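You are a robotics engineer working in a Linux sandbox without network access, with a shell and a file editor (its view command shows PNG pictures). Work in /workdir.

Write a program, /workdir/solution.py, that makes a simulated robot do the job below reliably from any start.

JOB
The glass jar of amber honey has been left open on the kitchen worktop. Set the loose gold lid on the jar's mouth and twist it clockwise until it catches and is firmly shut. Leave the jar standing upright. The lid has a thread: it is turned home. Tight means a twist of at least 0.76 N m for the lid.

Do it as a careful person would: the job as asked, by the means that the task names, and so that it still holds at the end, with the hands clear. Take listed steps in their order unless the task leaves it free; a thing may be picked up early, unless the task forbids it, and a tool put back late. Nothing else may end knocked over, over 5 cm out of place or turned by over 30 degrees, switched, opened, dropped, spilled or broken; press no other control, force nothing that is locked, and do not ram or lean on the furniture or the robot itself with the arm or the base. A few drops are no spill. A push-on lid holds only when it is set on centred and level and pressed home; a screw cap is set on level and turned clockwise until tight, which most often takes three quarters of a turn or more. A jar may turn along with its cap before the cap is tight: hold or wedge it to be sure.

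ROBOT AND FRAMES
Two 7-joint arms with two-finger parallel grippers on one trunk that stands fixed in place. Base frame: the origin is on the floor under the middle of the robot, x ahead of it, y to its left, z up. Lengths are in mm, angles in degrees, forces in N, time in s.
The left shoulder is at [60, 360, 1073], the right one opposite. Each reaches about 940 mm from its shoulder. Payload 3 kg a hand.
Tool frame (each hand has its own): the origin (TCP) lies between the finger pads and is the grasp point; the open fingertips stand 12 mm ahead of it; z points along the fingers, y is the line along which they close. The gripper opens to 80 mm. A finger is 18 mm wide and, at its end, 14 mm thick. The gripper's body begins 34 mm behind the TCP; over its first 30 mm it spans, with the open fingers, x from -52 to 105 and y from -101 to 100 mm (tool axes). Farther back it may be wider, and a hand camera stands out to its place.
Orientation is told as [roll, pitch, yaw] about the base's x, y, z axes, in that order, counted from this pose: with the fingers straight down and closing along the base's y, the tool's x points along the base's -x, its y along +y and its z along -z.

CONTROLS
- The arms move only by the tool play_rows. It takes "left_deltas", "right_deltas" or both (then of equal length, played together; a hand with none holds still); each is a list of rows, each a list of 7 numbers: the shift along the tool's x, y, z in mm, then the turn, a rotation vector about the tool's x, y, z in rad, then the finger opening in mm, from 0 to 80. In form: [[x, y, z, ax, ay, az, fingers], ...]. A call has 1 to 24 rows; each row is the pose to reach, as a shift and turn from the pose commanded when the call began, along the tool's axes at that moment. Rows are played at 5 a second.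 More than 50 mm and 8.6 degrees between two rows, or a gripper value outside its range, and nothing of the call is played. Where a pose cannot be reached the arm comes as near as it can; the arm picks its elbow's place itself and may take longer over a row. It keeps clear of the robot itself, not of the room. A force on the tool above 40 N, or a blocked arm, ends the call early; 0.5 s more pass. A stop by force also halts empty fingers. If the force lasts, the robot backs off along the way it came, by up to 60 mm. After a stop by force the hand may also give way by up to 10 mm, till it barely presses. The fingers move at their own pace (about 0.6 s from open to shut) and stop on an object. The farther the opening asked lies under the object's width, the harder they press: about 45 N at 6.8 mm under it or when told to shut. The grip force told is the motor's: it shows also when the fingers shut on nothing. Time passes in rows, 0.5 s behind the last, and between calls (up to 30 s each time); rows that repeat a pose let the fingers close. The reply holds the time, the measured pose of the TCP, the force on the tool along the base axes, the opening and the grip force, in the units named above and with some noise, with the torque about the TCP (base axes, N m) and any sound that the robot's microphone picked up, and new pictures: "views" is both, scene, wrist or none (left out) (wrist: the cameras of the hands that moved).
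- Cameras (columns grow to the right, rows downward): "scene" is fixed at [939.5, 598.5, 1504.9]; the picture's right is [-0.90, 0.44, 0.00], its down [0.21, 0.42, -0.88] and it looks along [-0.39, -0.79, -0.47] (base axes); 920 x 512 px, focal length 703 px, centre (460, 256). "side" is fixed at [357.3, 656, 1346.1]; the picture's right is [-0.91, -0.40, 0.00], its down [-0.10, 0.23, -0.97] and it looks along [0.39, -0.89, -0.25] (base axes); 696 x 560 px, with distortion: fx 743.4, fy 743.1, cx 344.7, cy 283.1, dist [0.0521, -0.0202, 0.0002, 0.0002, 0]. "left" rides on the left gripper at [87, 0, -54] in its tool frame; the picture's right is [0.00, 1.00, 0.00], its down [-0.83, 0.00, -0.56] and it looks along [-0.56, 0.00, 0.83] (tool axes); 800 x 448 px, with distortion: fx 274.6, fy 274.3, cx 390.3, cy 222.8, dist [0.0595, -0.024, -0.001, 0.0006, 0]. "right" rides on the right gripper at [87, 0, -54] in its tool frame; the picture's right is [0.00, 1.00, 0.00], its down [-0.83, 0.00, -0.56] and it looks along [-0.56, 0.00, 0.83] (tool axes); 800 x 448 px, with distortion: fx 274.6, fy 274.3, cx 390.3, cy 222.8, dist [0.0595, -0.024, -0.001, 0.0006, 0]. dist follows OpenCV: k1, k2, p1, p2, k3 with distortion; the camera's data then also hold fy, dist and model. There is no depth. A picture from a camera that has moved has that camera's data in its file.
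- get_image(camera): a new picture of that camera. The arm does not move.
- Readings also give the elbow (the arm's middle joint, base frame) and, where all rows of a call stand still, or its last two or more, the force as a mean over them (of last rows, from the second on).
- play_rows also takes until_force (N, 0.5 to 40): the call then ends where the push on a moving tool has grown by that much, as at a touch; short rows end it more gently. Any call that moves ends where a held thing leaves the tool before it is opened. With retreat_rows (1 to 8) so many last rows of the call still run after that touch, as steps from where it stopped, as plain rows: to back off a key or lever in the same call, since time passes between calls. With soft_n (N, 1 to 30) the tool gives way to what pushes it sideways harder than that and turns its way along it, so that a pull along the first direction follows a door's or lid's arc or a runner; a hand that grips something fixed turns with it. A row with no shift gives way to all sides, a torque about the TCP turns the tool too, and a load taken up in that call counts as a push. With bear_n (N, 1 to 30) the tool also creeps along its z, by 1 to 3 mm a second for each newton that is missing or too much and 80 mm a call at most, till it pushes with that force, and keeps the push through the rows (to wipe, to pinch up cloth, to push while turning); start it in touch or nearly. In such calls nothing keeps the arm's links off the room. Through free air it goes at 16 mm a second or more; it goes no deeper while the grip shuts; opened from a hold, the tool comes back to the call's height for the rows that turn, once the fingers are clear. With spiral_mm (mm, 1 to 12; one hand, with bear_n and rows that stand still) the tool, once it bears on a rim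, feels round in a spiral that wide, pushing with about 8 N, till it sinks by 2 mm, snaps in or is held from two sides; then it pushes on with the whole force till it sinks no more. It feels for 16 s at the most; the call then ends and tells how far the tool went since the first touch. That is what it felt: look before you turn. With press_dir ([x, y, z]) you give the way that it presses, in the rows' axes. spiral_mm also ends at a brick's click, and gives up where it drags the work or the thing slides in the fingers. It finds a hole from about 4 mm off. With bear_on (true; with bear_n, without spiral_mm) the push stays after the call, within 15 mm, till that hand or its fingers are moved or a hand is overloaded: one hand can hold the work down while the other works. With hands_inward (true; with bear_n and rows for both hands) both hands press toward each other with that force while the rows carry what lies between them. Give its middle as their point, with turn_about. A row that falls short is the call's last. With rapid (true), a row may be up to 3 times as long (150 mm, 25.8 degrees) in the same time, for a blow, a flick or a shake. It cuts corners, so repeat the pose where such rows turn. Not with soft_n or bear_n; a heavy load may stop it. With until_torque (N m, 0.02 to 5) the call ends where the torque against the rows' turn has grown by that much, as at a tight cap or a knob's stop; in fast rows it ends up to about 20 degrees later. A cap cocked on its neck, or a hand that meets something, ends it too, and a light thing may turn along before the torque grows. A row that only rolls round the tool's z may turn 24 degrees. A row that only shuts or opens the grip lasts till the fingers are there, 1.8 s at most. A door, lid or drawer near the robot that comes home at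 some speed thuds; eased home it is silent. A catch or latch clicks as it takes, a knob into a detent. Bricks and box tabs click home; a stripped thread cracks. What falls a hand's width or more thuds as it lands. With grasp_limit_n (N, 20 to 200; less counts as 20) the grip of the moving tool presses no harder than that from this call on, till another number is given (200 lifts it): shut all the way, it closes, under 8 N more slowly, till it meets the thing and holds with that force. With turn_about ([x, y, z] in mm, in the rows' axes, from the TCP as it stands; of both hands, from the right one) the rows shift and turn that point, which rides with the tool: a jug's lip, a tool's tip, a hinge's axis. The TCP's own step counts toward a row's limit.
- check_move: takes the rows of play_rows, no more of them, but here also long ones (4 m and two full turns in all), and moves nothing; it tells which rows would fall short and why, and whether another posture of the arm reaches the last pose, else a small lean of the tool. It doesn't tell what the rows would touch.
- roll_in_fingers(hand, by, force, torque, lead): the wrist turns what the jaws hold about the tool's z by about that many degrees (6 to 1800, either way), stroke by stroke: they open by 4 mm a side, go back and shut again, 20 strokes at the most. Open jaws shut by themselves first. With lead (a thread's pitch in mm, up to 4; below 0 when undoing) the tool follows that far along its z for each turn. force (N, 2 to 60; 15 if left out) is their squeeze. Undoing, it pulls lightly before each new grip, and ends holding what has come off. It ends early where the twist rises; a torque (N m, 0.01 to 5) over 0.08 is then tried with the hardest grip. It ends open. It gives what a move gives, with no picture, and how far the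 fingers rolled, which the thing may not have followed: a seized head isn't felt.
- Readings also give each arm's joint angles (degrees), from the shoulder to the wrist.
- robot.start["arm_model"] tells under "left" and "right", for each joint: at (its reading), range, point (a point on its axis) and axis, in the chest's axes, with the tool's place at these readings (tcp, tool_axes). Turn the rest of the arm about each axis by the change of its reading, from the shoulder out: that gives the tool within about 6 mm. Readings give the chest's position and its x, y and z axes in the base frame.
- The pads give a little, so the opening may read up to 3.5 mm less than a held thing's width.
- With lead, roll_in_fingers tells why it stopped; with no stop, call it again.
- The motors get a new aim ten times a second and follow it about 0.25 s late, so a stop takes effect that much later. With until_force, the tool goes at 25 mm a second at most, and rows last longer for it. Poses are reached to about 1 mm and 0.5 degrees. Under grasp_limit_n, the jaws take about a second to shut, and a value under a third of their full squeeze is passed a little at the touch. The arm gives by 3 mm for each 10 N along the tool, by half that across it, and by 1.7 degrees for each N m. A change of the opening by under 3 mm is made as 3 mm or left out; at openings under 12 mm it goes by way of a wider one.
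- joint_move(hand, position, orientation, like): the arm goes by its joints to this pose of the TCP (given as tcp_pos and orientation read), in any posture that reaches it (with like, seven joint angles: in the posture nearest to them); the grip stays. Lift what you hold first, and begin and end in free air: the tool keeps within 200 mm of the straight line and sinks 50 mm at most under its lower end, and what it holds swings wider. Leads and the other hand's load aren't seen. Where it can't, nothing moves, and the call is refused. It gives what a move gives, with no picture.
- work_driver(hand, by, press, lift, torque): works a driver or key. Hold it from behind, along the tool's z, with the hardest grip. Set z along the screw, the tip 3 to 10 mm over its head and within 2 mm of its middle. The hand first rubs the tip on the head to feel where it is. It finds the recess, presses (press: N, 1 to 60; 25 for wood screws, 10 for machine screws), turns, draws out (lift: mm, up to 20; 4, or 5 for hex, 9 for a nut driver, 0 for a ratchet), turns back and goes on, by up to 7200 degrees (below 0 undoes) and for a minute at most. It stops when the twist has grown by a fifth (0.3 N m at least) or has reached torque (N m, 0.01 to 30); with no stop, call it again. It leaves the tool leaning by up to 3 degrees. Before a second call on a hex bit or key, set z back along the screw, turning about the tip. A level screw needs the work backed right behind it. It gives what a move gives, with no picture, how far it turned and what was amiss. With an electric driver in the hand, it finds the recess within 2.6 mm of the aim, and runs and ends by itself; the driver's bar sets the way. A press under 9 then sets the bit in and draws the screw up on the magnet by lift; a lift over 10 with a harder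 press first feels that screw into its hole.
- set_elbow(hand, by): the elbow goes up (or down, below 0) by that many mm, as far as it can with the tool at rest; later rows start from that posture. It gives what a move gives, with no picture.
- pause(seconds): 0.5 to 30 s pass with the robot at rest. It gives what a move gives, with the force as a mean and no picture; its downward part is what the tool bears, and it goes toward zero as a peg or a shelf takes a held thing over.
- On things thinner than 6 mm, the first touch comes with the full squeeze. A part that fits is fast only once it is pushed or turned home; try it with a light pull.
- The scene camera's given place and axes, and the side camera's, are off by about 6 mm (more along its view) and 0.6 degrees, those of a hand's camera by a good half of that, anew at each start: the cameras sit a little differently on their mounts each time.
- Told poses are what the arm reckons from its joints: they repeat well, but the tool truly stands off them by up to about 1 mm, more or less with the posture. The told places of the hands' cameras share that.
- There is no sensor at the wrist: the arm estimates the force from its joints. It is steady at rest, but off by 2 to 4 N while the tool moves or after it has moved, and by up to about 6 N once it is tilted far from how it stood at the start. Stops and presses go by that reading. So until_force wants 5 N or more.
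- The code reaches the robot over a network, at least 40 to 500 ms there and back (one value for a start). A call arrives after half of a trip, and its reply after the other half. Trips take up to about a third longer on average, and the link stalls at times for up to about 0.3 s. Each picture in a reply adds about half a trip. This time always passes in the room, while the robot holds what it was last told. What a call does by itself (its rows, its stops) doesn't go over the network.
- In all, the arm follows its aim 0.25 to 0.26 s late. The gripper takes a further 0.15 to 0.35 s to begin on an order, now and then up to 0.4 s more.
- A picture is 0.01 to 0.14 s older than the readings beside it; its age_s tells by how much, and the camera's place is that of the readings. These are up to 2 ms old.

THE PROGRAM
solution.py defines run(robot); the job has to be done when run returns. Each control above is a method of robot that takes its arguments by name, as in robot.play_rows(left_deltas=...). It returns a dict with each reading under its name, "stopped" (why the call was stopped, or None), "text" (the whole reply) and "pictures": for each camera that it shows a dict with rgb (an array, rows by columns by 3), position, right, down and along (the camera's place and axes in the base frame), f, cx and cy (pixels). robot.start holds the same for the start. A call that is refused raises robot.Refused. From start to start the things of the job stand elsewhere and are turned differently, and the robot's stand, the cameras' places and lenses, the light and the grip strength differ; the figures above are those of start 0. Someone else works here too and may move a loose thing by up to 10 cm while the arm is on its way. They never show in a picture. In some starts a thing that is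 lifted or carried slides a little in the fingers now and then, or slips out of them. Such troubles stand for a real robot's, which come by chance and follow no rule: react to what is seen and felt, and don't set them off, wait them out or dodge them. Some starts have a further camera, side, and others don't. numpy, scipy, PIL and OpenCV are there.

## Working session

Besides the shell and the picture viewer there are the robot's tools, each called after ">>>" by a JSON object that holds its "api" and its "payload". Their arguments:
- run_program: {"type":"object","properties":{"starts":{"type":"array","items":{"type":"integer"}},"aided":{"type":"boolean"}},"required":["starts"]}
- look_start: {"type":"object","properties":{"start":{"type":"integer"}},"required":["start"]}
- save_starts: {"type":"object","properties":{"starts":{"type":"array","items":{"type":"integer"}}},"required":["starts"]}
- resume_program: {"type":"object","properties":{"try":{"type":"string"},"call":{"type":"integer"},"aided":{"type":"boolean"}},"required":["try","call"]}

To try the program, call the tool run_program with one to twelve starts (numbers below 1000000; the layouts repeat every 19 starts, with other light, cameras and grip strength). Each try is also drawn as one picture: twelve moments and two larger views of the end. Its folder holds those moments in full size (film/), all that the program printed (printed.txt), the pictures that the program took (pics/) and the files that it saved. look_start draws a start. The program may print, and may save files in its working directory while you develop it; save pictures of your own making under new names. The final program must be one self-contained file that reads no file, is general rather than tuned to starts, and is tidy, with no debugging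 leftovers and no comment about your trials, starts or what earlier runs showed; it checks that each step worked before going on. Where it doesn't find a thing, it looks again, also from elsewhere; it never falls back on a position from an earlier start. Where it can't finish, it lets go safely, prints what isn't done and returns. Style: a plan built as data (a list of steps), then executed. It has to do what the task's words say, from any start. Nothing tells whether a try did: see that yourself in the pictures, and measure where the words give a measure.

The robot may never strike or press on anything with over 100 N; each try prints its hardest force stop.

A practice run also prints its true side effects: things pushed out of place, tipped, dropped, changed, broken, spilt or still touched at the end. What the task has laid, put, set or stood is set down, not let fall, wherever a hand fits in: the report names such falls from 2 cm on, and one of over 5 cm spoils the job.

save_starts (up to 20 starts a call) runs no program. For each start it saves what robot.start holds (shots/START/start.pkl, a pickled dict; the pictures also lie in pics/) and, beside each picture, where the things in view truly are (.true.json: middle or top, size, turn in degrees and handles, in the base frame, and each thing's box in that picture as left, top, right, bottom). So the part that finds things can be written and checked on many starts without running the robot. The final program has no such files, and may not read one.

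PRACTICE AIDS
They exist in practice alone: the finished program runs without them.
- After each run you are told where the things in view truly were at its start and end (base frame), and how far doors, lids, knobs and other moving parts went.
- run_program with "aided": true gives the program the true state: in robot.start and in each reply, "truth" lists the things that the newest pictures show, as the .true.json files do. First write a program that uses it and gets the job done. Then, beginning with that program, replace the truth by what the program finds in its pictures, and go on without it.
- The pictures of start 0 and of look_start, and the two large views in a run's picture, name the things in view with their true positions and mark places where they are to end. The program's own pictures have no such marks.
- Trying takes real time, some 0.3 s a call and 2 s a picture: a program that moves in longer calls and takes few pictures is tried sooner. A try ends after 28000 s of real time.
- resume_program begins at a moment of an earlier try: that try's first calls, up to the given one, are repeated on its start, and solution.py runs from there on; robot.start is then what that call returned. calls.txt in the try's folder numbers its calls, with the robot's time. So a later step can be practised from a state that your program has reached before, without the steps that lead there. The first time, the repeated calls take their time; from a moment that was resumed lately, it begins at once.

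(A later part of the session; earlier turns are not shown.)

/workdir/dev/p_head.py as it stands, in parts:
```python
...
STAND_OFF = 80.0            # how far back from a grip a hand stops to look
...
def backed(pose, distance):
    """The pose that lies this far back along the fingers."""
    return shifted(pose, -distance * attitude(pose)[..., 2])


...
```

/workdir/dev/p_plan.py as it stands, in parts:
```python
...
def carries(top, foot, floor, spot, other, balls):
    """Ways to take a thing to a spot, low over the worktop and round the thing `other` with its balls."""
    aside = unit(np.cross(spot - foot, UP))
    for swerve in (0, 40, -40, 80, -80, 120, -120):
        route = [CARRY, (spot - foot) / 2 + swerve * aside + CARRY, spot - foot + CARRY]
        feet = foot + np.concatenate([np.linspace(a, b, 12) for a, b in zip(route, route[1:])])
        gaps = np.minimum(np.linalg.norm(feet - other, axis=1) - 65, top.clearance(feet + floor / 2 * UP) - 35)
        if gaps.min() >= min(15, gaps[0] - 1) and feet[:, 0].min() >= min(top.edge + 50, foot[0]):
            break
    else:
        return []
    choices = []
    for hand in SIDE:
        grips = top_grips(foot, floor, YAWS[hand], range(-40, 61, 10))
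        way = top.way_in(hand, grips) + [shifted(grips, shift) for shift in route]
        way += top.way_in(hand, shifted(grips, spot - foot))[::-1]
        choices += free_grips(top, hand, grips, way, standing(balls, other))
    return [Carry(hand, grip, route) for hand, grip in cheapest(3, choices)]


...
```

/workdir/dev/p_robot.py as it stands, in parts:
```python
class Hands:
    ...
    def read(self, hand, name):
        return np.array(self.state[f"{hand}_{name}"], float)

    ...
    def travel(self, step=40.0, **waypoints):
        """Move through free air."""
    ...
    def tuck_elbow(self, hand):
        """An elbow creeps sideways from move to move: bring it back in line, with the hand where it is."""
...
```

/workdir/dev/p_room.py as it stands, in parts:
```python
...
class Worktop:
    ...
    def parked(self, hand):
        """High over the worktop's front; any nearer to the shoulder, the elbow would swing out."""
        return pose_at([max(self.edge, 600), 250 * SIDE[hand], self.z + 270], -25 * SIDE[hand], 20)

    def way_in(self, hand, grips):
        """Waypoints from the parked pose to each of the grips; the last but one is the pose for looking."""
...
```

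```bash
cd /workdir/dev; cat p_job.py
```

```text
class Job:
    """What is known of the scene, and the steps of the job. The right hand holds the jar, the left the lid."""

    def __init__(self, robot):
        self.hands = Hands(robot)
        self.mounts = {hand: np.zeros(6) for hand in SIDE}
        self.views = []
        self.looked_from = {}           # for each hand at work, in the order in which they came
        self.way_down = {}              # for a hand that has the lid aloft: how to take it back to the worktop
        self.top = self.layout = None
        self.jar = self.lid = None      # their feet
        self.lid_lifted = False
        self.surveys, self.best_twist = 0, 0.0

    # Looking

    def view(self, hand):
        return View(hand, self.hands.picture(hand), self.mounts[hand])

    def look_from(self, *way):
        """Move both hands alike, each on its own side, and take their pictures."""
        self.hands.travel(**{hand: [pose_at([x, side * y, z], side * yaw, tilt) for x, y, z, yaw, tilt in way]
                             for hand, side in SIDE.items()})
        return [self.view(hand) for hand in SIDE]

    def see(self, hand, shape, foot, moves, span):
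        """Measure, in a new picture, a thing that should be within `span` of a place."""
        view = self.view(hand)
        view.set_white(self.top.white[hand])
        seen = fit([view], shape, foot, moves, span)
        note(self, 'see', view, shape, seen)  #dbg
        check(seen.share > shape.enough and np.linalg.norm(seen.foot - foot) < span,
              f"the {shape.name} is not where it should be")
        return seen

    def lid_is_on(self):
        return self.lid[2] > self.top.z + RIM_HEIGHT / 2

    def lid_sits(self, depth, lean=4):
        """Measure the lid on the jar: has it sunk this far over the mouth, leaning by less than `lean`?"""
        self.lid, axis, _ = self.see("right", LID, self.jar + SEAT, FREE, 15)
        return self.lid[2] < self.jar[2] + RIM_HEIGHT - depth and axis[2] > np.cos(np.radians(lean))

    def measure_mouth(self):
        if self.lid_is_on():
            self.lid = self.see("right", LID, self.jar + SEAT, FREE, 15).foot
            self.jar = np.r_[self.lid[:2], self.top.z]
        else:
            self.jar = self.see("right", RIM, self.jar, UPRIGHT, 9).foot

    # Handling

    def options(self, planner):
        """What a planner finds, first with a wide margin from other things and then with a narrow one."""
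        for margin in MARGINS:
            self.top.margin = margin
            yield from itertools.islice(planner(self.top, self.jar, self.lid), 30)

    def close_in(self, hand, shape, foot, grip):
        """Bring a hand before a thing and look at it from there. Returns how far off the thing stands.

        A hand that comes down beside the thing looks from above first.
        """
        gate, above, look, _ = self.top.way_in(hand, grip)
        self.looked_from[hand] = look
        for way in ([gate, above], [look]) if from_side(grip) else ([gate, above, look],):
            self.hands.travel(**{hand: way})
            off = self.see(hand, shape, foot, LEVEL, 48).foot - foot
            check(np.linalg.norm(off) < 15, f"the {shape.name} has been moved")
        return off

    def move_in(self, hand, pose):
        check(not self.hands.feel(hand, pose, 10), "the fingers met something on their way in")

    def grip(self, hand, width):
        check(abs(self.hands.set_fingers(hand, SHUT) - width) < 3.5, "the fingers did not shut on it")

    def grip_lid(self, hand):
        self.lid_lifted = True
        self.grip(hand, LID_GRIP)

    def carry_lid(self, waypoints, step):
        before = self.hands.pose("left")
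        self.hands.travel(step, left=waypoints)
        self.lid = self.lid + (self.hands.pose("left") - before)[:3]

    def centre_lid(self):
        """Bring the held lid level just over the mouth, as the holding hand's camera sees both."""
        goal = self.jar + (RIM_HEIGHT + 3) * UP
        for gain in (1.0, 0.8, 0.6, 0.5, 0.5):
            self.lid, axis, _ = self.see("right", LID, self.lid, FREE, 12)
            pose, miss = self.hands.pose("left"), goal - self.lid
            lean = np.degrees(np.arcsin(np.cross(UP, axis) @ attitude(pose)[:, 1]))
            right_by = np.clip(pose[4] + lean, TWIST_TILT - 7, TWIST_TILT + 15) - pose[4]
            if np.linalg.norm(miss[:2]) < 0.5 and abs(miss[2]) < 1.5 and abs(right_by) < 2:
                return
            self.carry_lid([pose + [*gain * miss, 0, right_by * (abs(right_by) > 2), 0]], 4)

    def lower(self, hand):
        """Lower what a hand holds until it stands."""
        pose = self.hands.pose(hand)
        self.hands.feel(hand, shifted(pose, (self.top.z + 12 - pose[2]) * UP), 7)

    def bring(self, carry, shape, foot, width):
        """Carry a thing low over the worktop and set it down. Returns where it then stands."""
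        hand, grip, route = carry
        off = self.close_in(hand, shape, foot, grip)
        self.move_in(hand, shifted(grip, off))
        self.grip(hand, width)
        self.hands.travel(12, **{hand: [shifted(grip, shift) for shift in (off + route[0], *route[1:])]})
        self.hands.feel(hand, shifted(grip, route[-1] - CARRY), 7)
        self.release(hand)
        return foot + route[-1] - CARRY

    def release(self, hand):
        """Open a hand and take it out the way it went in, up and back to its parked pose."""
        self.hands.set_fingers(hand, OPEN)
        pose = self.hands.pose(hand)
        ahead = (pose - self.looked_from[hand])[:3] @ attitude(pose)[:, 2] if from_side(pose) else STAND_OFF
        back = np.clip(ahead, 0, STAND_OFF) * (pose[2] < self.top.z + 190)
        way = self.top.way_in(hand, backed(pose, back - STAND_OFF))[2::-1]
        self.hands.travel(**{hand: way + [self.top.parked(hand)]})
        self.hands.tuck_elbow(hand)
        del self.looked_from[hand]
        self.way_down.pop(hand, None)

    def lid_is_hollow(self, hand, pick):
        """Feel with shut fingers whether the middle of the lid lies deeper than its edge."""
        self.hands.set_fingers(hand, SHUT)
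        self.hands.feel(hand, backed(pick, -4), 6)
        height = self.hands.pose(hand)[2] - pick[2] + LID_FLOOR
        log('probe', height)  #dbg
        self.hands.travel(**{hand: [backed(pick, 30)]})
        self.hands.set_fingers(hand, OPEN)
        return height < LID_HEIGHT / 2

    def turn_lid_over(self, giver, pick, offer, taker, take, put):
        self.move_in(giver, pick)
        self.grip_lid(giver)
        above = self.top.way_in(giver, pick)[1]
        self.way_down[giver] = [hanging(offer), above, shifted(pick, CARRY)]
        self.hands.travel(25, **{giver: [above, hanging(offer), offer]})
        self.looked_from[taker] = backed(take, 40)
        self.hands.travel(**{taker: [hanging(backed(take, 200)), backed(take, STAND_OFF), backed(take, 40)]})
        self.move_in(taker, take)
        self.grip_lid(taker)
        self.hands.set_fingers(giver, OPEN)
        self.hands.travel(**{giver: [backed(offer, STAND_OFF), hanging(backed(offer, 200))]})
        self.release(giver)
        self.way_down[taker] = [hanging(take), self.top.way_in(taker, put)[1], shifted(put, CARRY)]
        self.hands.travel(25, **{taker: self.way_down[taker]})
        self.lower(taker)
        self.release(taker)
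        self.lid = np.r_[put[:2], self.top.z]

    def stroke(self):
        """Turn the opened left hand back over the lid. Returns the pose in which its next stroke ends."""
        start, end = (twist_grip(self.jar, self.layout.hold[3] + angle) for angle in STROKE)
        self.hands.travel(left=[start])
        return end

    # Steps

    def clear_hands(self):
        """Set down what is held, and park the hands."""
        for hand in list(self.looked_from)[::-1]:
            if self.hands.holds(hand) and hand in self.way_down:
                with contextlib.suppress(Setback):
                    self.hands.travel(20, **{hand: self.way_down[hand]})
            if self.hands.holds(hand) and not from_side(self.hands.pose(hand)):
                self.lower(hand)
            self.release(hand)

    def survey(self):
        """Pictures from the front, from the sides and from above; each new survey looks from other places."""
        aside = 35 * (self.surveys % 3)
        self.surveys += 1
        first = [self.view(hand) for hand in SIDE]
        pair = self.look_from((500, 170, 1250, 0, 10))
        z, _ = calibrate(pair, rough_height(*pair))
        edge = first_broad(MAP_X, bare_worktop(pair, z)[0], 150)
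        sides = (min(edge + 130, 730), 200 + aside, z + 305, -85, 0)
        above = (min(edge + 250, 810) - aside, 150, z + 300, -195, -35)
        self.views = (first + pair + self.look_from(sides) + self.look_from(above)
                      + self.look_from(sides, (edge, 250, z + 270, -25, 20)))
        for hand in SIDE:
            self.hands.tuck_elbow(hand)
        z, self.mounts = calibrate(self.views, z)
        self.top = Worktop(self.views, z)
        log('survey', z, self.top.edge, self.mounts)  #dbg

    def find_things(self):
        for view in self.views:
            view.set_white(self.top.white[view.hand])
        self.jar = search(self.views, JAR, "amber", self.top.z, self.top.area)
        self.lid = search(self.views, LID, "gold", self.top.z, self.top.area, [self.jar + SEAT])
        self.top.leave_out([self.jar, self.lid])

    def check_lid(self):
        """A lid that was lifted before may have fallen onto its back: then turn it over."""
        if not self.lid_lifted or self.lid_is_on():
            return
        for giver, pick, offer, taker, take, put in self.options(turnovers):
            log('turnover', giver, pick, put)  #dbg
            if (self.hands.reaches(giver, [*self.top.way_in(giver, pick), hanging(offer), offer])
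                    and self.hands.reaches(taker, [hanging(take), take, hanging(take), put])):
                pick = shifted(pick, self.close_in(giver, LID, self.lid, pick))
                if self.lid_is_hollow(giver, pick):
                    self.turn_lid_over(giver, pick, offer, taker, take, put)
                self.clear_hands()
                return

    def choose_layout(self):
        if self.layout and self.lid_is_on():
            self.layout = Layout(None, None, side_grip(self.jar, self.layout.hold[3]), self.layout.pick)
            return
        for layout in self.options(layouts):
            log('layout', layout)  #dbg
            moves = [Carry("right", layout.hold, []), Carry("left", layout.pick, []), *filter(None, layout[:2])]
            if all(self.hands.reaches(hand, self.top.way_in(hand, grip) + [shifted(grip, s) for s in route])
                   for hand, grip, route in moves):
                self.layout = layout
                return
        raise Setback("there is no room to work on the jar")

    def bring_lid(self):
        if self.layout.lid_carry:
            self.lid_lifted = True
            self.lid = self.bring(self.layout.lid_carry, LID, self.lid, LID_GRIP)

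    def bring_jar(self):
        if self.layout.jar_carry:
            self.jar = self.bring(self.layout.jar_carry, JAR, self.jar, NECK_GRIP)

    def hold_jar(self):
        yaw = self.layout.hold[3]
        shape, foot = (LID, self.lid) if self.lid_is_on() else (JAR, self.jar)
        self.jar = self.jar + self.close_in("right", shape, foot, self.layout.hold)
        self.move_in("right", backed(side_grip(self.jar, yaw), 15))
        self.measure_mouth()
        self.move_in("right", side_grip(self.jar, yaw))
        self.grip("right", BODY_GRIP)
        self.measure_mouth()

    def pick_lid(self):
        pick = perch_grip(self.lid, self.layout.hold[3]) if self.lid_is_on() else self.layout.pick
        off = self.close_in("left", LID, self.lid, pick)
        self.lid = self.lid + off
        self.move_in("left", shifted(pick, off))
        if not self.lid_is_on():
            self.grip_lid("left")
            self.carry_lid(way_across(self.hands.pose("left"), self.jar, self.layout.hold), 25)

    def set_lid(self):
        """Lower the lid over the mouth. Where it stays on the rim, lift it and try again, feeling round."""
        if self.hands.opening["left"] != SHUT:
            return
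        self.way_down["left"] = way_across(self.layout.pick, self.jar, self.layout.hold)[::-1]
        for feel_round in (False, False, True, True):
            if self.lid[2] < self.jar[2] + RIM_HEIGHT + 2:
                self.carry_lid([shifted(self.hands.pose("left"), (self.jar[2] + RIM_HEIGHT + 5 - self.lid[2]) * UP)], 4)
            self.centre_lid()
            self.hands.feel("left", shifted(self.hands.pose("left"), -(SEAT_DEPTH + 8) * UP), 6)
            if feel_round and not self.lid_sits(3, lean=15):
                self.hands.press("left", [self.hands.pose("left")] * 2, 8, spiral_mm=5)
            if self.lid_sits(3, lean=15):
                del self.way_down["left"]
                return
        raise Setback("the lid stays on the rim")

    def check_seat(self):
        check(self.hands.holds("right"), "the jar is not held")
        if self.hands.holds("left"):
            self.lower("left")
        self.hands.set_fingers("left", AJAR)
        check(self.lid_sits(SEAT_DEPTH - 2), "the lid does not sit level over the mouth")

    def turn_home(self):
        for _ in range(10):
            end = self.stroke()
            self.grip("left", LID_GRIP)
            caught = self.hands.press("left", through(self.hands.pose("left"), [end], angle=4.0), 6, until_torque=0.4)
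            self.hands.set_fingers("left", AJAR)
            if caught:
                return
        raise Setback("the lid turns without catching")

    def tighten(self):
        """Turn in small steps, reading the twist at rest against that of the open hand before and after."""
        for _ in range(3):
            end = self.stroke()
            slack, peak = self.hands.twist(rest=1.5), 0.0
            self.grip("left", LID_GRIP)
            for yaw in np.arange(self.hands.pose("left")[3] - 2.5, end[3], -2.5):
                pose = self.hands.pose("left")
                pose[3] = yaw
                check(not self.hands.play({"left": [pose] * 4}), "the turn was stopped")
                twist = self.hands.twist() - slack
                peak = max(peak, twist)
                log('twist', round(twist, 2))  #dbg
                slipping = peak > TWIST_SURE and twist < peak - 0.15
                if twist > TWIST_AIM or slipping:
                    break
            self.hands.set_fingers("left", AJAR)
            self.best_twist = max(self.best_twist, peak + (slack - self.hands.twist(rest=1.5)) / 2)
            log('released', round(peak, 2), round(self.best_twist, 2))  #dbg
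            if self.best_twist > TWIST_SURE:
                break
        check(self.best_twist > TIGHT + 0.1, f"the lid took a twist of only {self.best_twist:.2f} N m")
        check(self.lid_sits(SEAT_DEPTH + 1.5), "the lid has jammed before it is home")

    def check_jar(self):
        views = [self.view(hand) for hand in SIDE]
        for view in views:
            view.set_white(self.top.white[view.hand])
        seen = fit(views, LID, self.lid, UPRIGHT, 15)
        note(self, 'done', views[0], LID, seen)  #dbg
        check(seen.share > LID.enough and abs(seen.foot[2] - self.lid[2]) < 12, "it is not seen where it was left")


# After a setback the work goes on with the step `fallback`.
Step = namedtuple("Step", "name action fallback")
START, SEE_SEAT, LET_GO = "take the hands clear", "see that the lid sits level", "let go of the jar"
PLAN = [
    Step(START, Job.clear_hands, START),
    Step("survey the worktop", Job.survey, START),
    Step("find the jar and the lid", Job.find_things, START),
    Step("see that the lid lies right side up", Job.check_lid, START),
    Step("choose where to work", Job.choose_layout, START),
    Step("bring the lid within reach of the left hand", Job.bring_lid, START),
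    Step("bring the jar within reach of both hands", Job.bring_jar, START),
    Step("hold the jar", Job.hold_jar, START),
    Step("bring the lid over the jar", Job.pick_lid, START),
    Step("set the lid on the mouth", Job.set_lid, START),
    Step(SEE_SEAT, Job.check_seat, START),
    Step("turn the lid until it catches", Job.turn_home, SEE_SEAT),
    Step("tighten the lid", Job.tighten, SEE_SEAT),
    Step(LET_GO, Job.clear_hands, LET_GO),
    Step("see that the shut jar stands", Job.check_jar, START),
]
TRIES = 6


def run(robot):
    robot = Spy(robot)  #dbg
    job, names = Job(robot), [step.name for step in PLAN]
    troubles = (Setback, robot.Refused, ValueError, cv2.error)     # the last two: pictures that give no measure
    setbacks, at = Counter(), 0
    while at < len(PLAN):
        step = PLAN[at]
        log('== ' + step.name)  #dbg
        try:
            step.action(job)
            at += 1
        except troubles as trouble:
            print(f"Could not {step.name}: {trouble}.")
            log(f"Could not {step.name}: {trouble}")  #dbg
            setbacks[step.name] += 1
            if setbacks[step.name] == TRIES:
                with contextlib.suppress(*troubles):
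                    job.clear_hands()
                print("Not done: " + "; ".join(names[at:]) + ".")
                return
            at = names.index(step.fallback)
    print(f"The jar stands upright, and its lid is shut with a twist of {job.best_twist:.2f} N m.")
```

```bash
cd /workdir/dev; cat t9.py; cat sumry.py | head -60; cat p_trace.py; ls /workdir | tail -30
```

```text
for f in ('p_head.py','p_view.py','p_fit.py','p_room.py','p_plan.py','devutil.py'): exec(open(f).read())
np.set_printoptions(precision=0)
out=[]
for st in range(19):
    V,W=load_top(st); T=true_things(st); z=W.z
    jar=np.r_[T['jar'][:2],z]; lid=np.r_[T['lid'][:2],z]; W.leave_out([jar,lid]); W.margin=10
    t=time.time(); L=next(layouts(W,jar,lid),None)
    if L is None: print(st,'NONE'); continue
    spot=jar+(L.jar_carry.route[-1] if L.jar_carry else 0); spot[2]=z
    others = np.r_[standing(JAR_BALLS, spot), balls_and_reach("right", L.hold)[0]]
    r1=W.room_along("left", W.way_in("left", L.pick) + way_across(L.pick, spot, L.hold)[:2], others)
    r2=W.room_along("right", W.way_in("right", L.hold), standing(LID_BALLS, lid))
    r3=W.room_along(L.jar_carry.hand, W.way_in(L.jar_carry.hand, L.jar_carry.grip), NOTHING) if L.jar_carry else 0
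    print(st,W.edge,'jar',jar[:2],'lid',lid[:2],'hold',L.hold,'pick',L.pick[3:],'carry',L.jar_carry and (L.jar_carry.hand,L.jar_carry.grip[3:],L.jar_carry.route[1]),np.array([r1,r2,r3]),round(time.time()-t,1))
    hm=(W.solid*(W.voxels[...,2]-z))[...,:32].max(2)
    a=cv2.applyColorMap(cv2.resize(hm.astype(np.uint8),(345,345),interpolation=cv2.INTER_NEAREST),cv2.COLORMAP_JET)[::-1,::-1].copy()
    px=lambda p:(int((460-p[1])*3/8),int((1260-p[0])*3/8))
    for h,g,c in [('right',L.hold,(0,255,0)),('left',L.pick,(0,255,255))]+([(L.jar_carry.hand,L.jar_carry.grip,(255,0,255))] if L.jar_carry else []):
        for b in balls_and_reach(h,g)[0]: cv2.circle(a,px(b),int(b[3]*3/8),c,1)
    for p in (jar,lid,spot): cv2.circle(a,px(p),12,(255,255,255),2)
    cv2.putText(a,str(st),(5,335),0,0.7,(255,255,255),2); out.append(a)
cv2.imwrite('a.png',tile(out,5))
import sys,glob,re,os,numpy as np
for d in sorted(glob.glob(f'/workdir/runs/{sys.argv[1]}*')):
    T=open(d+'/trace.txt').read().split('\n'); ly=[];jy=[];sure={}
    for l in T:
        m=re.search(r"SEE (\w+) (\S+) .*sure ([\d.]+) .*yaw (-?[\d.]+|None)",l)
        if m: sure.setdefault(m[1]+m[2],[]).append(float(m[3]))
    tw=' '.join(l.split()[1] if l.startswith('twist') else '|'+l.split()[2]+'|' for l in T if l.startswith(('twist','released')))
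    g=[float(m[1]) for l in T for m in [re.search(r'w 5[6-9]\.\d (\d\d\.\d)',l)] if m]
    F=max([np.linalg.norm([float(x) for x in m[1].split()]) for l in T for m in [re.search(r' F \[([^\]]*)\]',l)] if m])
    print(os.path.basename(d),'grip',round(np.median(g)) if g else None,'Fmax',round(F),{k:min(v) for k,v in sure.items()},'\n     ',tw[-150:])
    for l in T:
        if l.startswith('Could') or ('TEXT' in l): print('      ',l[:200])


import pickle
np.set_printoptions(precision=1, suppress=True, linewidth=220)
TRUTH, LOG, NOTES = {}, open('trace.txt', 'w'), []
def log(*a): print(*a, file=LOG, flush=True)
class Spy:
    def __init__(s, robot): s.robot, s.start, s.Refused = robot, robot.start, robot.Refused; s.see(robot.start)
    def see(s, rep):
        for t in rep.get('truth', []):
            if t['name'] == 'honey jar': TRUTH['jar'] = t
            if t['name'] == 'lid' and 'size' in t and 50 < max(t['size'][:2]) < 70: TRUTH['lid'] = t
        rest = [l for l in rep.get('text', '').split('\n') if l and not l.startswith(('time_s', 'left_', 'right_', 'chest', 'head pan', 'every row', 'stopped in')) and 'joints allow a turn' not in l and 'taken' not in l and 'so far' not in l]
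        if rest and rep is not s.start: log('   TEXT', str(rest)[:400])
        return rep
    def __getattr__(s, name): return lambda **k: s.see(getattr(s.robot, name)(**k))
def trace(self, paths, options):
    s = self.state
    for h, p in paths.items():
        log(f"  {s['time_s']:6.1f} {h:5} {self.pose(h)} err {self.pose(h) - p[-1]} F {self.read(h, 'contact_force')} Tz {s['left_ft_torque'][2]} {s['right_ft_torque'][2]} w {s[h + '_gripper_width']} {s[h + '_finger_force']} E {np.round(self.read(h, 'elbow')).astype(int)} J {np.round(self.read(h, 'joint angles')).astype(int)} {(s['stopped'] or '')[:90]}")
def note(job, tag, view, shape, seen, *more):
    name = 'lid' if shape is LID else 'jar'; t = TRUTH.get(name); err = None
    if seen is None: return log('  SEE', tag, name, 'nothing')
    if t: err = seen.foot - np.r_[t['centre'][:2], t['foot_top_z'][0]]
    rel = seen.foot - job.jar if job and job.jar is not None else ''
    log('  SEE', tag, shape.name[:5], seen.foot, 'sure', round(float(seen.share), 2), 'err', err, 'tilt', t and t.get('tilt'), 'yaw', t and t.get('yaw'), 'jaryaw', TRUTH.get('jar', {}).get('yaw'), 'axis', np.degrees(seen.axis[:2]), 'rel', rel, *[np.round(m, 2) for m in more])
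    if view is not None:
        NOTES.append(dict(tag=tag, name=name, shape=shape.name, hand=view.hand, picture={**view.picture, 'rgb': cv2.imencode('.png', view.picture['rgb'])[1]}, mount=job.mounts[view.hand], white=job.top.white[view.hand], foot=seen.foot, axis=seen.axis, sure=seen.share, truth=dict(TRUTH), jar=job.jar, z=job.top.z, left=job.hands.pose('left')))
        pickle.dump(NOTES, open('notes.pkl', 'wb'))
__pycache__
dev
m_left.png
m_right.png
m_scene.png
m_side.png
pics
runs
shots
solution.py
start0
summ.py
```

```bash
cd /workdir/dev; python3 t9.py 2>&1 | cut -c1-220 > /tmp/t9_before.txt
python3 - <<'E'
s=open('p_plan.py').read()
s=s.replace("range(-40, 61, 10)","range(-40, 41, 10)")
open('p_plan.py','w').write(s)
s=open('p_job.py').read()
old="""        way = self.top.way_in(hand, backed(pose, back - STAND_OFF))[2::-1]
        self.hands.travel(**{hand: way + [self.top.parked(hand)]})
        self.hands.tuck_elbow(hand)
"""
new="""        for way in (self.top.way_in(hand, backed(pose, back - STAND_OFF))[2::-1], [self.top.parked(hand)]):
            self.hands.travel(**{hand: way})
            self.hands.tuck_elbow(hand)
"""
assert old in s
s=s.replace(old,new)
open('p_job.py','w').write(s)
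E
python3 t9.py 2>&1 | cut -c1-220 > /tmp/t9_after.txt; cat /tmp/t9_before.txt; echo; cat /tmp/t9_after.txt
```

```text
0 625.0 jar [755. -74.] lid [822.  40.] hold [695. -75. 962. -95. -82.   0.] pick [-15.  22.   0.] carry ('right', array([ 0., 10.,  0.]), array([-30.,   2.,  18.])) [ 16. 105.  48.] 1.8
1 575.0 jar [726. -59.] lid [730. 106.] hold [726. -64. 960. -85. -82.   0.] pick [-15.  22.   0.] carry None [24. 45.  0.] 1.4
2 575.0 jar [ 799. -131.] lid [730.  71.] hold [645. -75. 960. -95. -82.   0.] pick [ 0. 22.  0.] carry ('right', array([ 0., 10.,  0.]), array([-77.,  30.,  18.])) [ 21. 115.  29.] 1.5
3 521.0 jar [803. 113.] lid [680. 140.] hold [651. -45. 961. -95. -82.   0.] pick [ 0. 22.  0.] carry ('left', array([45., 20.,  0.]), array([-76., -76.,  18.])) [ 24. 100.   2.] 1.9
4 575.0 jar [806.  76.] lid [688.  40.] hold [705. -75. 961. -85. -82.   0.] pick [-60.  22.   0.] carry ('right', array([15., 40.,  0.]), array([-18., -96.,  18.])) [24. 29. 35.] 0.9
5 477.0 jar [600. -65.] lid [499.  40.] hold [ 599.  -70.  961. -105.  -82.    0.] pick [-75.  22.   0.] carry None [24. 12.  0.] 0.6
6 573.0 jar [823.  55.] lid [730.  -2.] hold [643. -75. 961. -95. -82.   0.] pick [-90.  22.   0.] carry ('right', array([15., 40.,  0.]), array([ -22., -161.,   18.])) [20. 56. 35.] 1.2
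7 575.0 jar [ 705. -181.] lid [768.  40.] hold [645. -75. 960. -95. -82.   0.] pick [-30.  22.   0.] carry ('right', array([0., 0., 0.]), array([-30.,  56.,  18.])) [ 18. 103.  60.] 1.9
8 525.0 jar [791.  65.] lid [570.  40.] hold [625. -75. 959. -95. -82.   0.] pick [-75.  22.   0.] carry ('right', array([30., 30.,  0.]), array([-83., -68.,  18.])) [24. 34. 35.] 1.0
9 625.0 jar [798. -79.] lid [662.  40.] hold [695. -75. 962. -95. -82.   0.] pick [-75.  22.   0.] carry ('right', array([ 0., 20.,  0.]), array([-52.,   4.,  18.])) [24. 45. 58.] 0.8
10 575.0 jar [757. -52.] lid [786.  40.] hold [ 644.  -75.  960. -105.  -82.    0.] pick [-15.  22.   0.] carry ('right', array([ 0., 10.,  0.]), array([-56.,  -9.,  18.])) [ 20. 120.  38.] 2.3
11 575.0 jar [ 835. -115.] lid [730. 125.] hold [705. -75. 960. -85. -82.   0.] pick [-15.  22.   0.] carry ('right', array([ 0., 20.,  0.]), array([-65.,  22.,  18.])) [20. 58. 37.] 1.8
12 625.0 jar [843. -86.] lid [849.  40.] hold [695. -75. 961. -95. -82.   0.] pick [-15.  30.   0.] carry ('right', array([ 0., 30.,  0.]), array([-74.,   8.,  18.])) [ 17. 121.  48.] 2.0
13 523.0 jar [ 748. -163.] lid [680.  90.] hold [653. -75. 962. -95. -82.   0.] pick [-15.  22.   0.] carry ('right', array([ 0., 20.,  0.]), array([-48.,  46.,  18.])) [24. 89. 67.] 1.6
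14 475.0 jar [755.  -7.] lid [571.  40.] hold [605. -75. 960. -95. -82.   0.] pick [-75.  22.   0.] carry ('right', array([ 0., 20.,  0.]), array([-75., -32.,  18.])) [24. 42. 31.] 0.9
15 575.0 jar [ 881. -119.] lid [730.  86.] hold [705. -75. 960. -85. -82.   0.] pick [-15.  22.   0.] carry ('right', array([ 0., 40.,  0.]), array([-88.,  24.,  18.])) [23. 64. 42.] 1.5
16 575.0 jar [ 851. -103.] lid [730. 143.] hold [705. -75. 960. -85. -82.   0.] pick [ 0. 22.  0.] carry ('right', array([ 0., 30.,  0.]), array([-73.,  16.,  18.])) [24. 60. 47.] 1.9
17 625.0 jar [ 801. -155.] lid [861.  40.] hold [695. -75. 962. -95. -82.   0.] pick [-15.  30.   0.] carry ('right', array([ 0., 10.,  0.]), array([-53.,  42.,  18.])) [ 10. 129.  33.] 1.8
18 475.0 jar [ 626. -100.] lid [531.  40.] hold [545. -75. 961. -95. -82.   0.] pick [-75.  22.   0.] carry ('right', array([0., 0., 0.]), array([-40.,  15.,  18.])) [24. 22. 32.] 0.9

0 625.0 jar [755. -74.] lid [822.  40.] hold [695. -75. 962. -95. -82.   0.] pick [-15.  22.   0.] carry ('right', array([ 0., 10.,  0.]), array([-30.,   2.,  18.])) [ 16. 105.  48.] 1.8
1 575.0 jar [726. -59.] lid [730. 106.] hold [726. -64. 960. -85. -82.   0.] pick [-15.  22.   0.] carry None [24. 45.  0.] 1.4
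2 575.0 jar [ 799. -131.] lid [730.  71.] hold [645. -75. 960. -95. -82.   0.] pick [ 0. 22.  0.] carry ('right', array([ 0., 10.,  0.]), array([-77.,  30.,  18.])) [ 21. 115.  29.] 1.4
3 521.0 jar [803. 113.] lid [680. 140.] hold [651. -45. 961. -95. -82.   0.] pick [ 0. 22.  0.] carry ('left', array([45., 20.,  0.]), array([-76., -76.,  18.])) [ 24. 100.   2.] 2.0
4 575.0 jar [806.  76.] lid [688.  40.] hold [705. -75. 961. -85. -82.   0.] pick [-60.  22.   0.] carry ('right', array([15., 40.,  0.]), array([-18., -96.,  18.])) [24. 29. 35.] 0.8
5 477.0 jar [600. -65.] lid [499.  40.] hold [ 599.  -70.  961. -105.  -82.    0.] pick [-75.  22.   0.] carry None [24. 12.  0.] 0.6
6 573.0 jar [823.  55.] lid [730.  -2.] hold [643. -75. 961. -95. -82.   0.] pick [-90.  22.   0.] carry ('right', array([15., 40.,  0.]), array([ -22., -161.,   18.])) [20. 56. 35.] 1.1
7 575.0 jar [ 705. -181.] lid [768.  40.] hold [645. -75. 960. -95. -82.   0.] pick [-30.  22.   0.] carry ('right', array([0., 0., 0.]), array([-30.,  56.,  18.])) [ 18. 103.  60.] 1.8
8 525.0 jar [791.  65.] lid [570.  40.] hold [625. -75. 959. -95. -82.   0.] pick [-75.  22.   0.] carry ('right', array([30., 30.,  0.]), array([-83., -68.,  18.])) [24. 34. 35.] 1.0
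9 625.0 jar [798. -79.] lid [662.  40.] hold [695. -75. 962. -95. -82.   0.] pick [-75.  22.   0.] carry ('right', array([ 0., 20.,  0.]), array([-52.,   4.,  18.])) [24. 45. 58.] 0.8
10 575.0 jar [757. -52.] lid [786.  40.] hold [ 644.  -75.  960. -105.  -82.    0.] pick [-15.  22.   0.] carry ('right', array([ 0., 10.,  0.]), array([-56.,  -9.,  18.])) [ 20. 120.  38.] 2.0
11 575.0 jar [ 835. -115.] lid [730. 125.] hold [705. -75. 960. -85. -82.   0.] pick [-15.  22.   0.] carry ('right', array([ 0., 20.,  0.]), array([-65.,  22.,  18.])) [20. 58. 37.] 1.7
12 625.0 jar [843. -86.] lid [849.  40.] hold [695. -75. 961. -95. -82.   0.] pick [-15.  30.   0.] carry ('right', array([ 0., 30.,  0.]), array([-74.,   8.,  18.])) [ 17. 121.  48.] 1.9
13 523.0 jar [ 748. -163.] lid [680.  90.] hold [653. -75. 962. -95. -82.   0.] pick [-15.  22.   0.] carry ('right', array([ 0., 20.,  0.]), array([-48.,  46.,  18.])) [24. 89. 67.] 1.7
14 475.0 jar [755.  -7.] lid [571.  40.] hold [605. -75. 960. -95. -82.   0.] pick [-75.  22.   0.] carry ('right', array([ 0., 20.,  0.]), array([-75., -32.,  18.])) [24. 42. 31.] 0.9
15 575.0 jar [ 881. -119.] lid [730.  86.] hold [705. -75. 960. -85. -82.   0.] pick [-15.  22.   0.] carry ('right', array([ 0., 40.,  0.]), array([-88.,  24.,  18.])) [23. 64. 42.] 1.4
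16 575.0 jar [ 851. -103.] lid [730. 143.] hold [705. -75. 960. -85. -82.   0.] pick [ 0. 22.  0.] carry ('right', array([ 0., 30.,  0.]), array([-73.,  16.,  18.])) [24. 60. 47.] 1.8
17 625.0 jar [ 801. -155.] lid [861.  40.] hold [695. -75. 962. -95. -82.   0.] pick [-15.  30.   0.] carry ('right', array([ 0., 10.,  0.]), array([-53.,  42.,  18.])) [ 10. 129.  33.] 1.7
18 475.0 jar [ 626. -100.] lid [531.  40.] hold [545. -75. 961. -95. -82.   0.] pick [-75.  22.   0.] carry ('right', array([0., 0., 0.]), array([-40.,  15.,  18.])) [24. 22. 32.] 0.9
```

```bash
cd /workdir/dev; cat devutil.py | head -60; nproc; grep -n -i "moved\|shoved" /workdir/runs/0{24,3}*/trace.txt | head -20; grep -n "Could\|layout\|SEE" /workdir/runs/034_start16/trace.txt | cut -c1-330 | head -40
```

```text
import json,glob,pickle,time,os,sys
np.set_printoptions(precision=2, suppress=True, linewidth=200)
def loadpic(path):
    c=json.load(open(path.replace('.png','.json')))
    for k in ('position','right','down','along'): c[k]=np.array(c[k])
    c['rgb']=cv2.imread(path)[:,:,::-1].copy(); return c
def wrist_files(run):
    return [f for f in sorted(glob.glob(f'/workdir/runs/{run}/pics/*.png')) if f.endswith(('left.png','right.png'))]
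def hand_of(f): return 'left' if f.endswith('left.png') else 'right'
def true_things(start):
    T={}
    for f in glob.glob(f'/workdir/shots/{start%19}/pics/*.true.json'):
        for t in json.load(open(f))['things']:
            if t['name']=='honey jar': T['jar']=np.array(t['centre'])
            if t['name']=='lid' and 50<t['size'][0]<70: T['lid']=np.array(t['centre'])
    return T
def white_of(v,z=910):
    px=v.project(plane(z,5)[20:70,15:75]); s=sample(v.log,px)[px[...,0]>=0]
    s=s[abs(s[:,1]-s[:,2]-0.15)<0.15]
    return np.median(s-s.mean(1,keepdims=True),0).astype(np.float32)
def draw(v,shape,foot,axes=np.eye(3),size=300,im=None):
    e=np.concatenate([outline(v,p,foot,axes)[0][0] for p in shape.parts]); px=v.project(e); px=px[px[:,0]>=0]
    if not len(px): return np.zeros((size,size,3),np.uint8)
    c=(px.max(0)+px.min(0))/2; s=size/(np.ptp(px,axis=0).max()*1.5+10)
    M=np.array([[s,0,size/2-s*c[0]],[0,s,size/2-s*c[1]]])
    im=cv2.warpAffine(v.picture['rgb'][:,:,::-1],M,(size,size),flags=cv2.INTER_CUBIC)
    for p in px[::2]*s+M[:,2]: cv2.circle(im,tuple(np.round(p).astype(int)),1,(0,255,0),-1)
    return im
def tile(ims,cols):
    ims=list(ims)
    while len(ims)%cols: ims.append(np.zeros_like(ims[0]))
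    return np.vstack([np.hstack(ims[k:k+cols]) for k in range(0,len(ims),cols)])
def survey_run(st): return f'008_start{st}' if st<10 else f'009_start{st}'
def load_survey(st):
    run=survey_run(st); V=[View(hand_of(f),loadpic(f),np.zeros(6)) for f in wrist_files(run)]
    c=f'/workdir/dev/cache/{st}.pkl'
    if not os.path.exists(c):
        z,m=calibrate(V,905); seen=bare_worktop(V,z)
        pickle.dump((z,m,[(v.place,v.axes) for v in V],seen),open(c,'wb'))
    z,m,P,seen=pickle.load(open(c,'rb'))
    for v,(p,a) in zip(V,P): v.place,v.axes=p,a
    return V,z,m,seen
def load_top(st):
    V,z,m,seen=load_survey(st); c=f'/workdir/dev/cache/top{st}.pkl'
    if not os.path.exists(c):
        W=Worktop(V,z); d=dict(W.__dict__); d['voxels']=None; pickle.dump(d,open(c,'wb'))
    W=Worktop.__new__(Worktop); W.__dict__.update(pickle.load(open(c,'rb')))
    W.voxels=np.stack(np.meshgrid(MAP_X[::4], MAP_Y[::4], z + np.arange(4, 500, VOXEL), indexing="ij"), -1)
    W.work_y=-70.
    for v in V: v.set_white(W.white[v.hand])
    return V,W
2
/workdir/runs/033_start5/trace.txt:50:Could not take the hands clear: row 1 steps farther than a row can; nothing moved
/workdir/runs/033_start5/trace.txt:57:Could not take the hands clear: row 1 steps farther than a row can; nothing moved
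/workdir/runs/033_start5/trace.txt:64:Could not take the hands clear: row 1 steps farther than a row can; nothing moved
/workdir/runs/033_start5/trace.txt:71:Could not take the hands clear: row 1 steps farther than a row can; nothing moved
/workdir/runs/033_start5/trace.txt:78:Could not take the hands clear: row 1 steps farther than a row can; nothing moved
/workdir/runs/033_start5/trace.txt:85:Could not take the hands clear: row 1 steps farther than a row can; nothing moved
15:  SEE find jar [ 851.9 -102.5  909.5] sure 0.61 err [ 0.9  0.5 -0.5] tilt 0 yaw 119.0 jaryaw 119.0 axis [0. 0.] rel 
16:  SEE find lid [730.2 142.5 909.5] sure 0.92 err [ 0.2 -0.5 -0.5] tilt 0 yaw 90.0 jaryaw 119.0 axis [0. 0.] rel 
20:  SEE see lid [730.9 145.2 909.5] sure 0.92 err [ 0.9  2.2 -0.5] tilt 0 yaw 90.0 jaryaw 119.0 axis [0. 0.] rel [-120.9  247.6    0. ]
46:Could not see that the lid lies right side up: injected: now on its back
61:  SEE find jar [ 852.  -102.6  909.7] sure 0.61 err [ 1.   0.4 -0.3] tilt 0 yaw 119.0 jaryaw 119.0 axis [0. 0.] rel 
62:  SEE find lid [657.8  60.3 909.7] sure 0.91 err [ 0.8 -0.7 -0.3] tilt 180 yaw -161.0 jaryaw 119.0 axis [0. 0.] rel 
66:  SEE see lid [659.   61.6 909.7] sure 1.0 err [ 2.   0.6 -0.3] tilt 180 yaw -161.0 jaryaw 119.0 axis [0. 0.] rel [-193.   164.2    0. ]
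88:Could not see that the lid lies right side up: the move was stopped: stopped in row 11 (right hand): the held thing left the tool; the commanded pose is now the measured one
106:  SEE find jar [ 852.1 -102.8  909.5] sure 0.61 err [ 1.1  0.2 -0.5] tilt 0 yaw 119.0 jaryaw 119.0 axis [0. 0.] rel 
107:  SEE find lid [688.6 -51.9 909.5] sure 0.94 err [ 1.6 -0.9 -0.5] tilt 0 yaw 4.0 jaryaw 119.0 axis [0. 0.] rel 
111:  SEE see lid [689.1 -49.8 909.5] sure 0.91 err [ 2.1  1.2 -0.5] tilt 0 yaw 4.0 jaryaw 119.0 axis [0. 0.] rel [-163.   53.    0.]
120:layout Layout(lid_carry=Carry(hand='left', grip=array([688.6, -51.9, 925.9,   0. ,  10. ,   0. ]), route=[array([ 0.,  0., 18.]), array([-15.8,  86. ,  18. ]), array([-31.6, 171.9,  18. ])]), jar_carry=Carry(hand='right', grip=array([ 852.1, -102.8, 1007.1,   15. ,   50. ,    0. ]), route=[array([ 0.,  0., 18.]), array([-72.
123:  SEE see lid [689.1 -49.8 909.5] sure 0.91 err [ 1.1  2.2 -0.5] tilt 0 yaw 4.0 jaryaw 119.0 axis [0. 0.] rel [-163.    52.9    0. ]
133:  SEE see jar [ 831.4 -103.1  909.5] sure 0.19 err [-19.6  -0.1  -0.5] tilt 0 yaw 119.0 jaryaw 119.0 axis [0. 0.] rel [-20.7  -0.3   0. ]
134:Could not bring the jar within reach of both hands: the jar is not where it should be
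152:  SEE find jar [ 852.  -102.1  909.2] sure 0.61 err [ 1.   0.9 -0.8] tilt 0 yaw 119.0 jaryaw 119.0 axis [0. 0.] rel 
153:  SEE find lid [657.6 119.4 909.2] sure 0.93 err [ 1.6 -0.6 -0.8] tilt 0 yaw 4.0 jaryaw 119.0 axis [0. 0.] rel 
157:  SEE see lid [656.2 119.6 909.2] sure 0.91 err [ 0.2 -0.4 -0.8] tilt 0 yaw 4.0 jaryaw 119.0 axis [0. 0.] rel [-195.8  221.7    0. ]
166:layout Layout(lid_carry=None, jar_carry=Carry(hand='right', grip=array([ 852. , -102.1, 1007. ,    0. ,   30. ,    0. ]), route=[array([ 0.,  0., 18.]), array([-73.5,  16.1,  18. ]), array([-147. ,   32.1,   18. ])]), hold=array([705.4, -74.9, 959.9, -85. , -82. ,   0. ]), pick=array([657.6, 119.4, 926.7, -60. ,  22. ,   0. 
170:  SEE see jar [ 853.5 -101.8  909.2] sure 0.43 err [ 2.5  1.2 -0.8] tilt 0 yaw 119.0 jaryaw 119.0 axis [0. 0.] rel [1.5 0.4 0. ]
180:  SEE see jar [702.8 -70.  909.2] sure 0.6 err [ 0.8  1.  -0.8] tilt 0 yaw 119.0 jaryaw 119.0 axis [0. 0.] rel [-2.2 -0.   0. ]
182:  SEE see jar [703.1 -70.1 909.2] sure 0.68 err [ 1.1  0.9 -0.8] tilt 0 yaw 119.0 jaryaw 119.0 axis [0. 0.] rel [-1.9 -0.1  0. ]
184:  SEE see jar's [703.2 -69.8 908.2] sure 0.77 err [ 1.2  1.2 -1.8] tilt 0 yaw 119.0 jaryaw 119.0 axis [0. 0.] rel [ 0.2  0.4 -1. ]
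187:  SEE see jar's [704.9 -70.5 908.5] sure 0.67 err [ 0.9  0.5 -1.5] tilt 0 yaw 118.0 jaryaw 118.0 axis [0. 0.] rel [ 1.7 -0.7  0.3]
190:  SEE see lid [656.4 118.8 909.2] sure 0.87 err [ 0.4 -0.2 -0.8] tilt 0 yaw 4.0 jaryaw 118.0 axis [0. 0.] rel [-48.5 189.3   0.7]
195:  SEE see lid [ 705.1  -67.9 1016.5] sure 0.86 err [ 1.1  1.1 -2.5] tilt 0 yaw 4.0 jaryaw 118.0 axis [-0.5  0.2] rel [  0.1   2.6 108. ]
197:  SEE see lid [ 704.9  -70.6 1007.7] sure 0.9 err [ 0.9  1.4 -2.3] tilt 0 yaw 4.0 jaryaw 118.0 axis [-0.3  1.1] rel [-0.1 -0.1 99.2]
199:  SEE see lid [704.7 -70.5 996.2] sure 0.9 err [ 0.7  0.5 -1.8] tilt 0 yaw 4.0 jaryaw 118.0 axis [-0.8 -0.2] rel [-0.2  0.  87.7]
203:  SEE see lid [704.9 -70.4 996.2] sure 0.91 err [ 0.9  0.6 -1.8] tilt 0 yaw 4.0 jaryaw 118.0 axis [-0.8 -0. ] rel [-0.1  0.1 87.7]
245:  SEE see lid [705.  -67.5 993.6] sure 0.9 err [ 1.   1.5 -2.4] tilt 0 yaw 96.0 jaryaw 110.0 axis [0.3 0.3] rel [ 0.1  3.  85.1]
255:  SEE done lid [704.4 -69.  994. ] sure 0.83 err [ 0.4  0.  -2. ] tilt 0 yaw 96.0 jaryaw 110.0 axis [0. 0.] rel [-0.5  1.5 85.5]
```

```bash
cd /workdir/runs; grep -l "has been moved\|not where it should" */printed.txt | head -30; grep -h "has been moved\|not where it should" */printed.txt | sort | uniq -c; ls | wc -l; ls ../dev/t*.py | tr '\n' ' '
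```

```text
021_start10/printed.txt
022_start10/printed.txt
023_start10/printed.txt
025_start5/printed.txt
026_start12/printed.txt
032_start10/printed.txt
034_start16/printed.txt
      4 Could not bring the jar within reach of both hands: the jar is not where it should be.
      3 Could not bring the lid over the jar: the lid has been moved.
      2 Could not hold the jar: the jar has been moved.
      6 Could not hold the jar: the lid is not where it should be.
      6 Could not see that the lid lies right side up on the worktop: the lid is not where it should be.
142
../dev/t1.py ../dev/t10.py ../dev/t11.py ../dev/t12.py ../dev/t13.py ../dev/t14.py ../dev/t15.py ../dev/t16.py ../dev/t17.py ../dev/t18.py ../dev/t19.py ../dev/t2.py ../dev/t20.py ../dev/t21.py ../dev/t22.py ../dev/t23.py ../dev/t24.py ../dev/t25.py ../dev/t26.py ../dev/t27.py ../dev/t28.py ../dev/t29.py ../dev/t3.py ../dev/t30.py ../dev/t31.py ../dev/t32.py ../dev/t4.py ../dev/t5.py ../dev/t6.py ../dev/t7.py ../dev/t8.py ../dev/t9.py 
```

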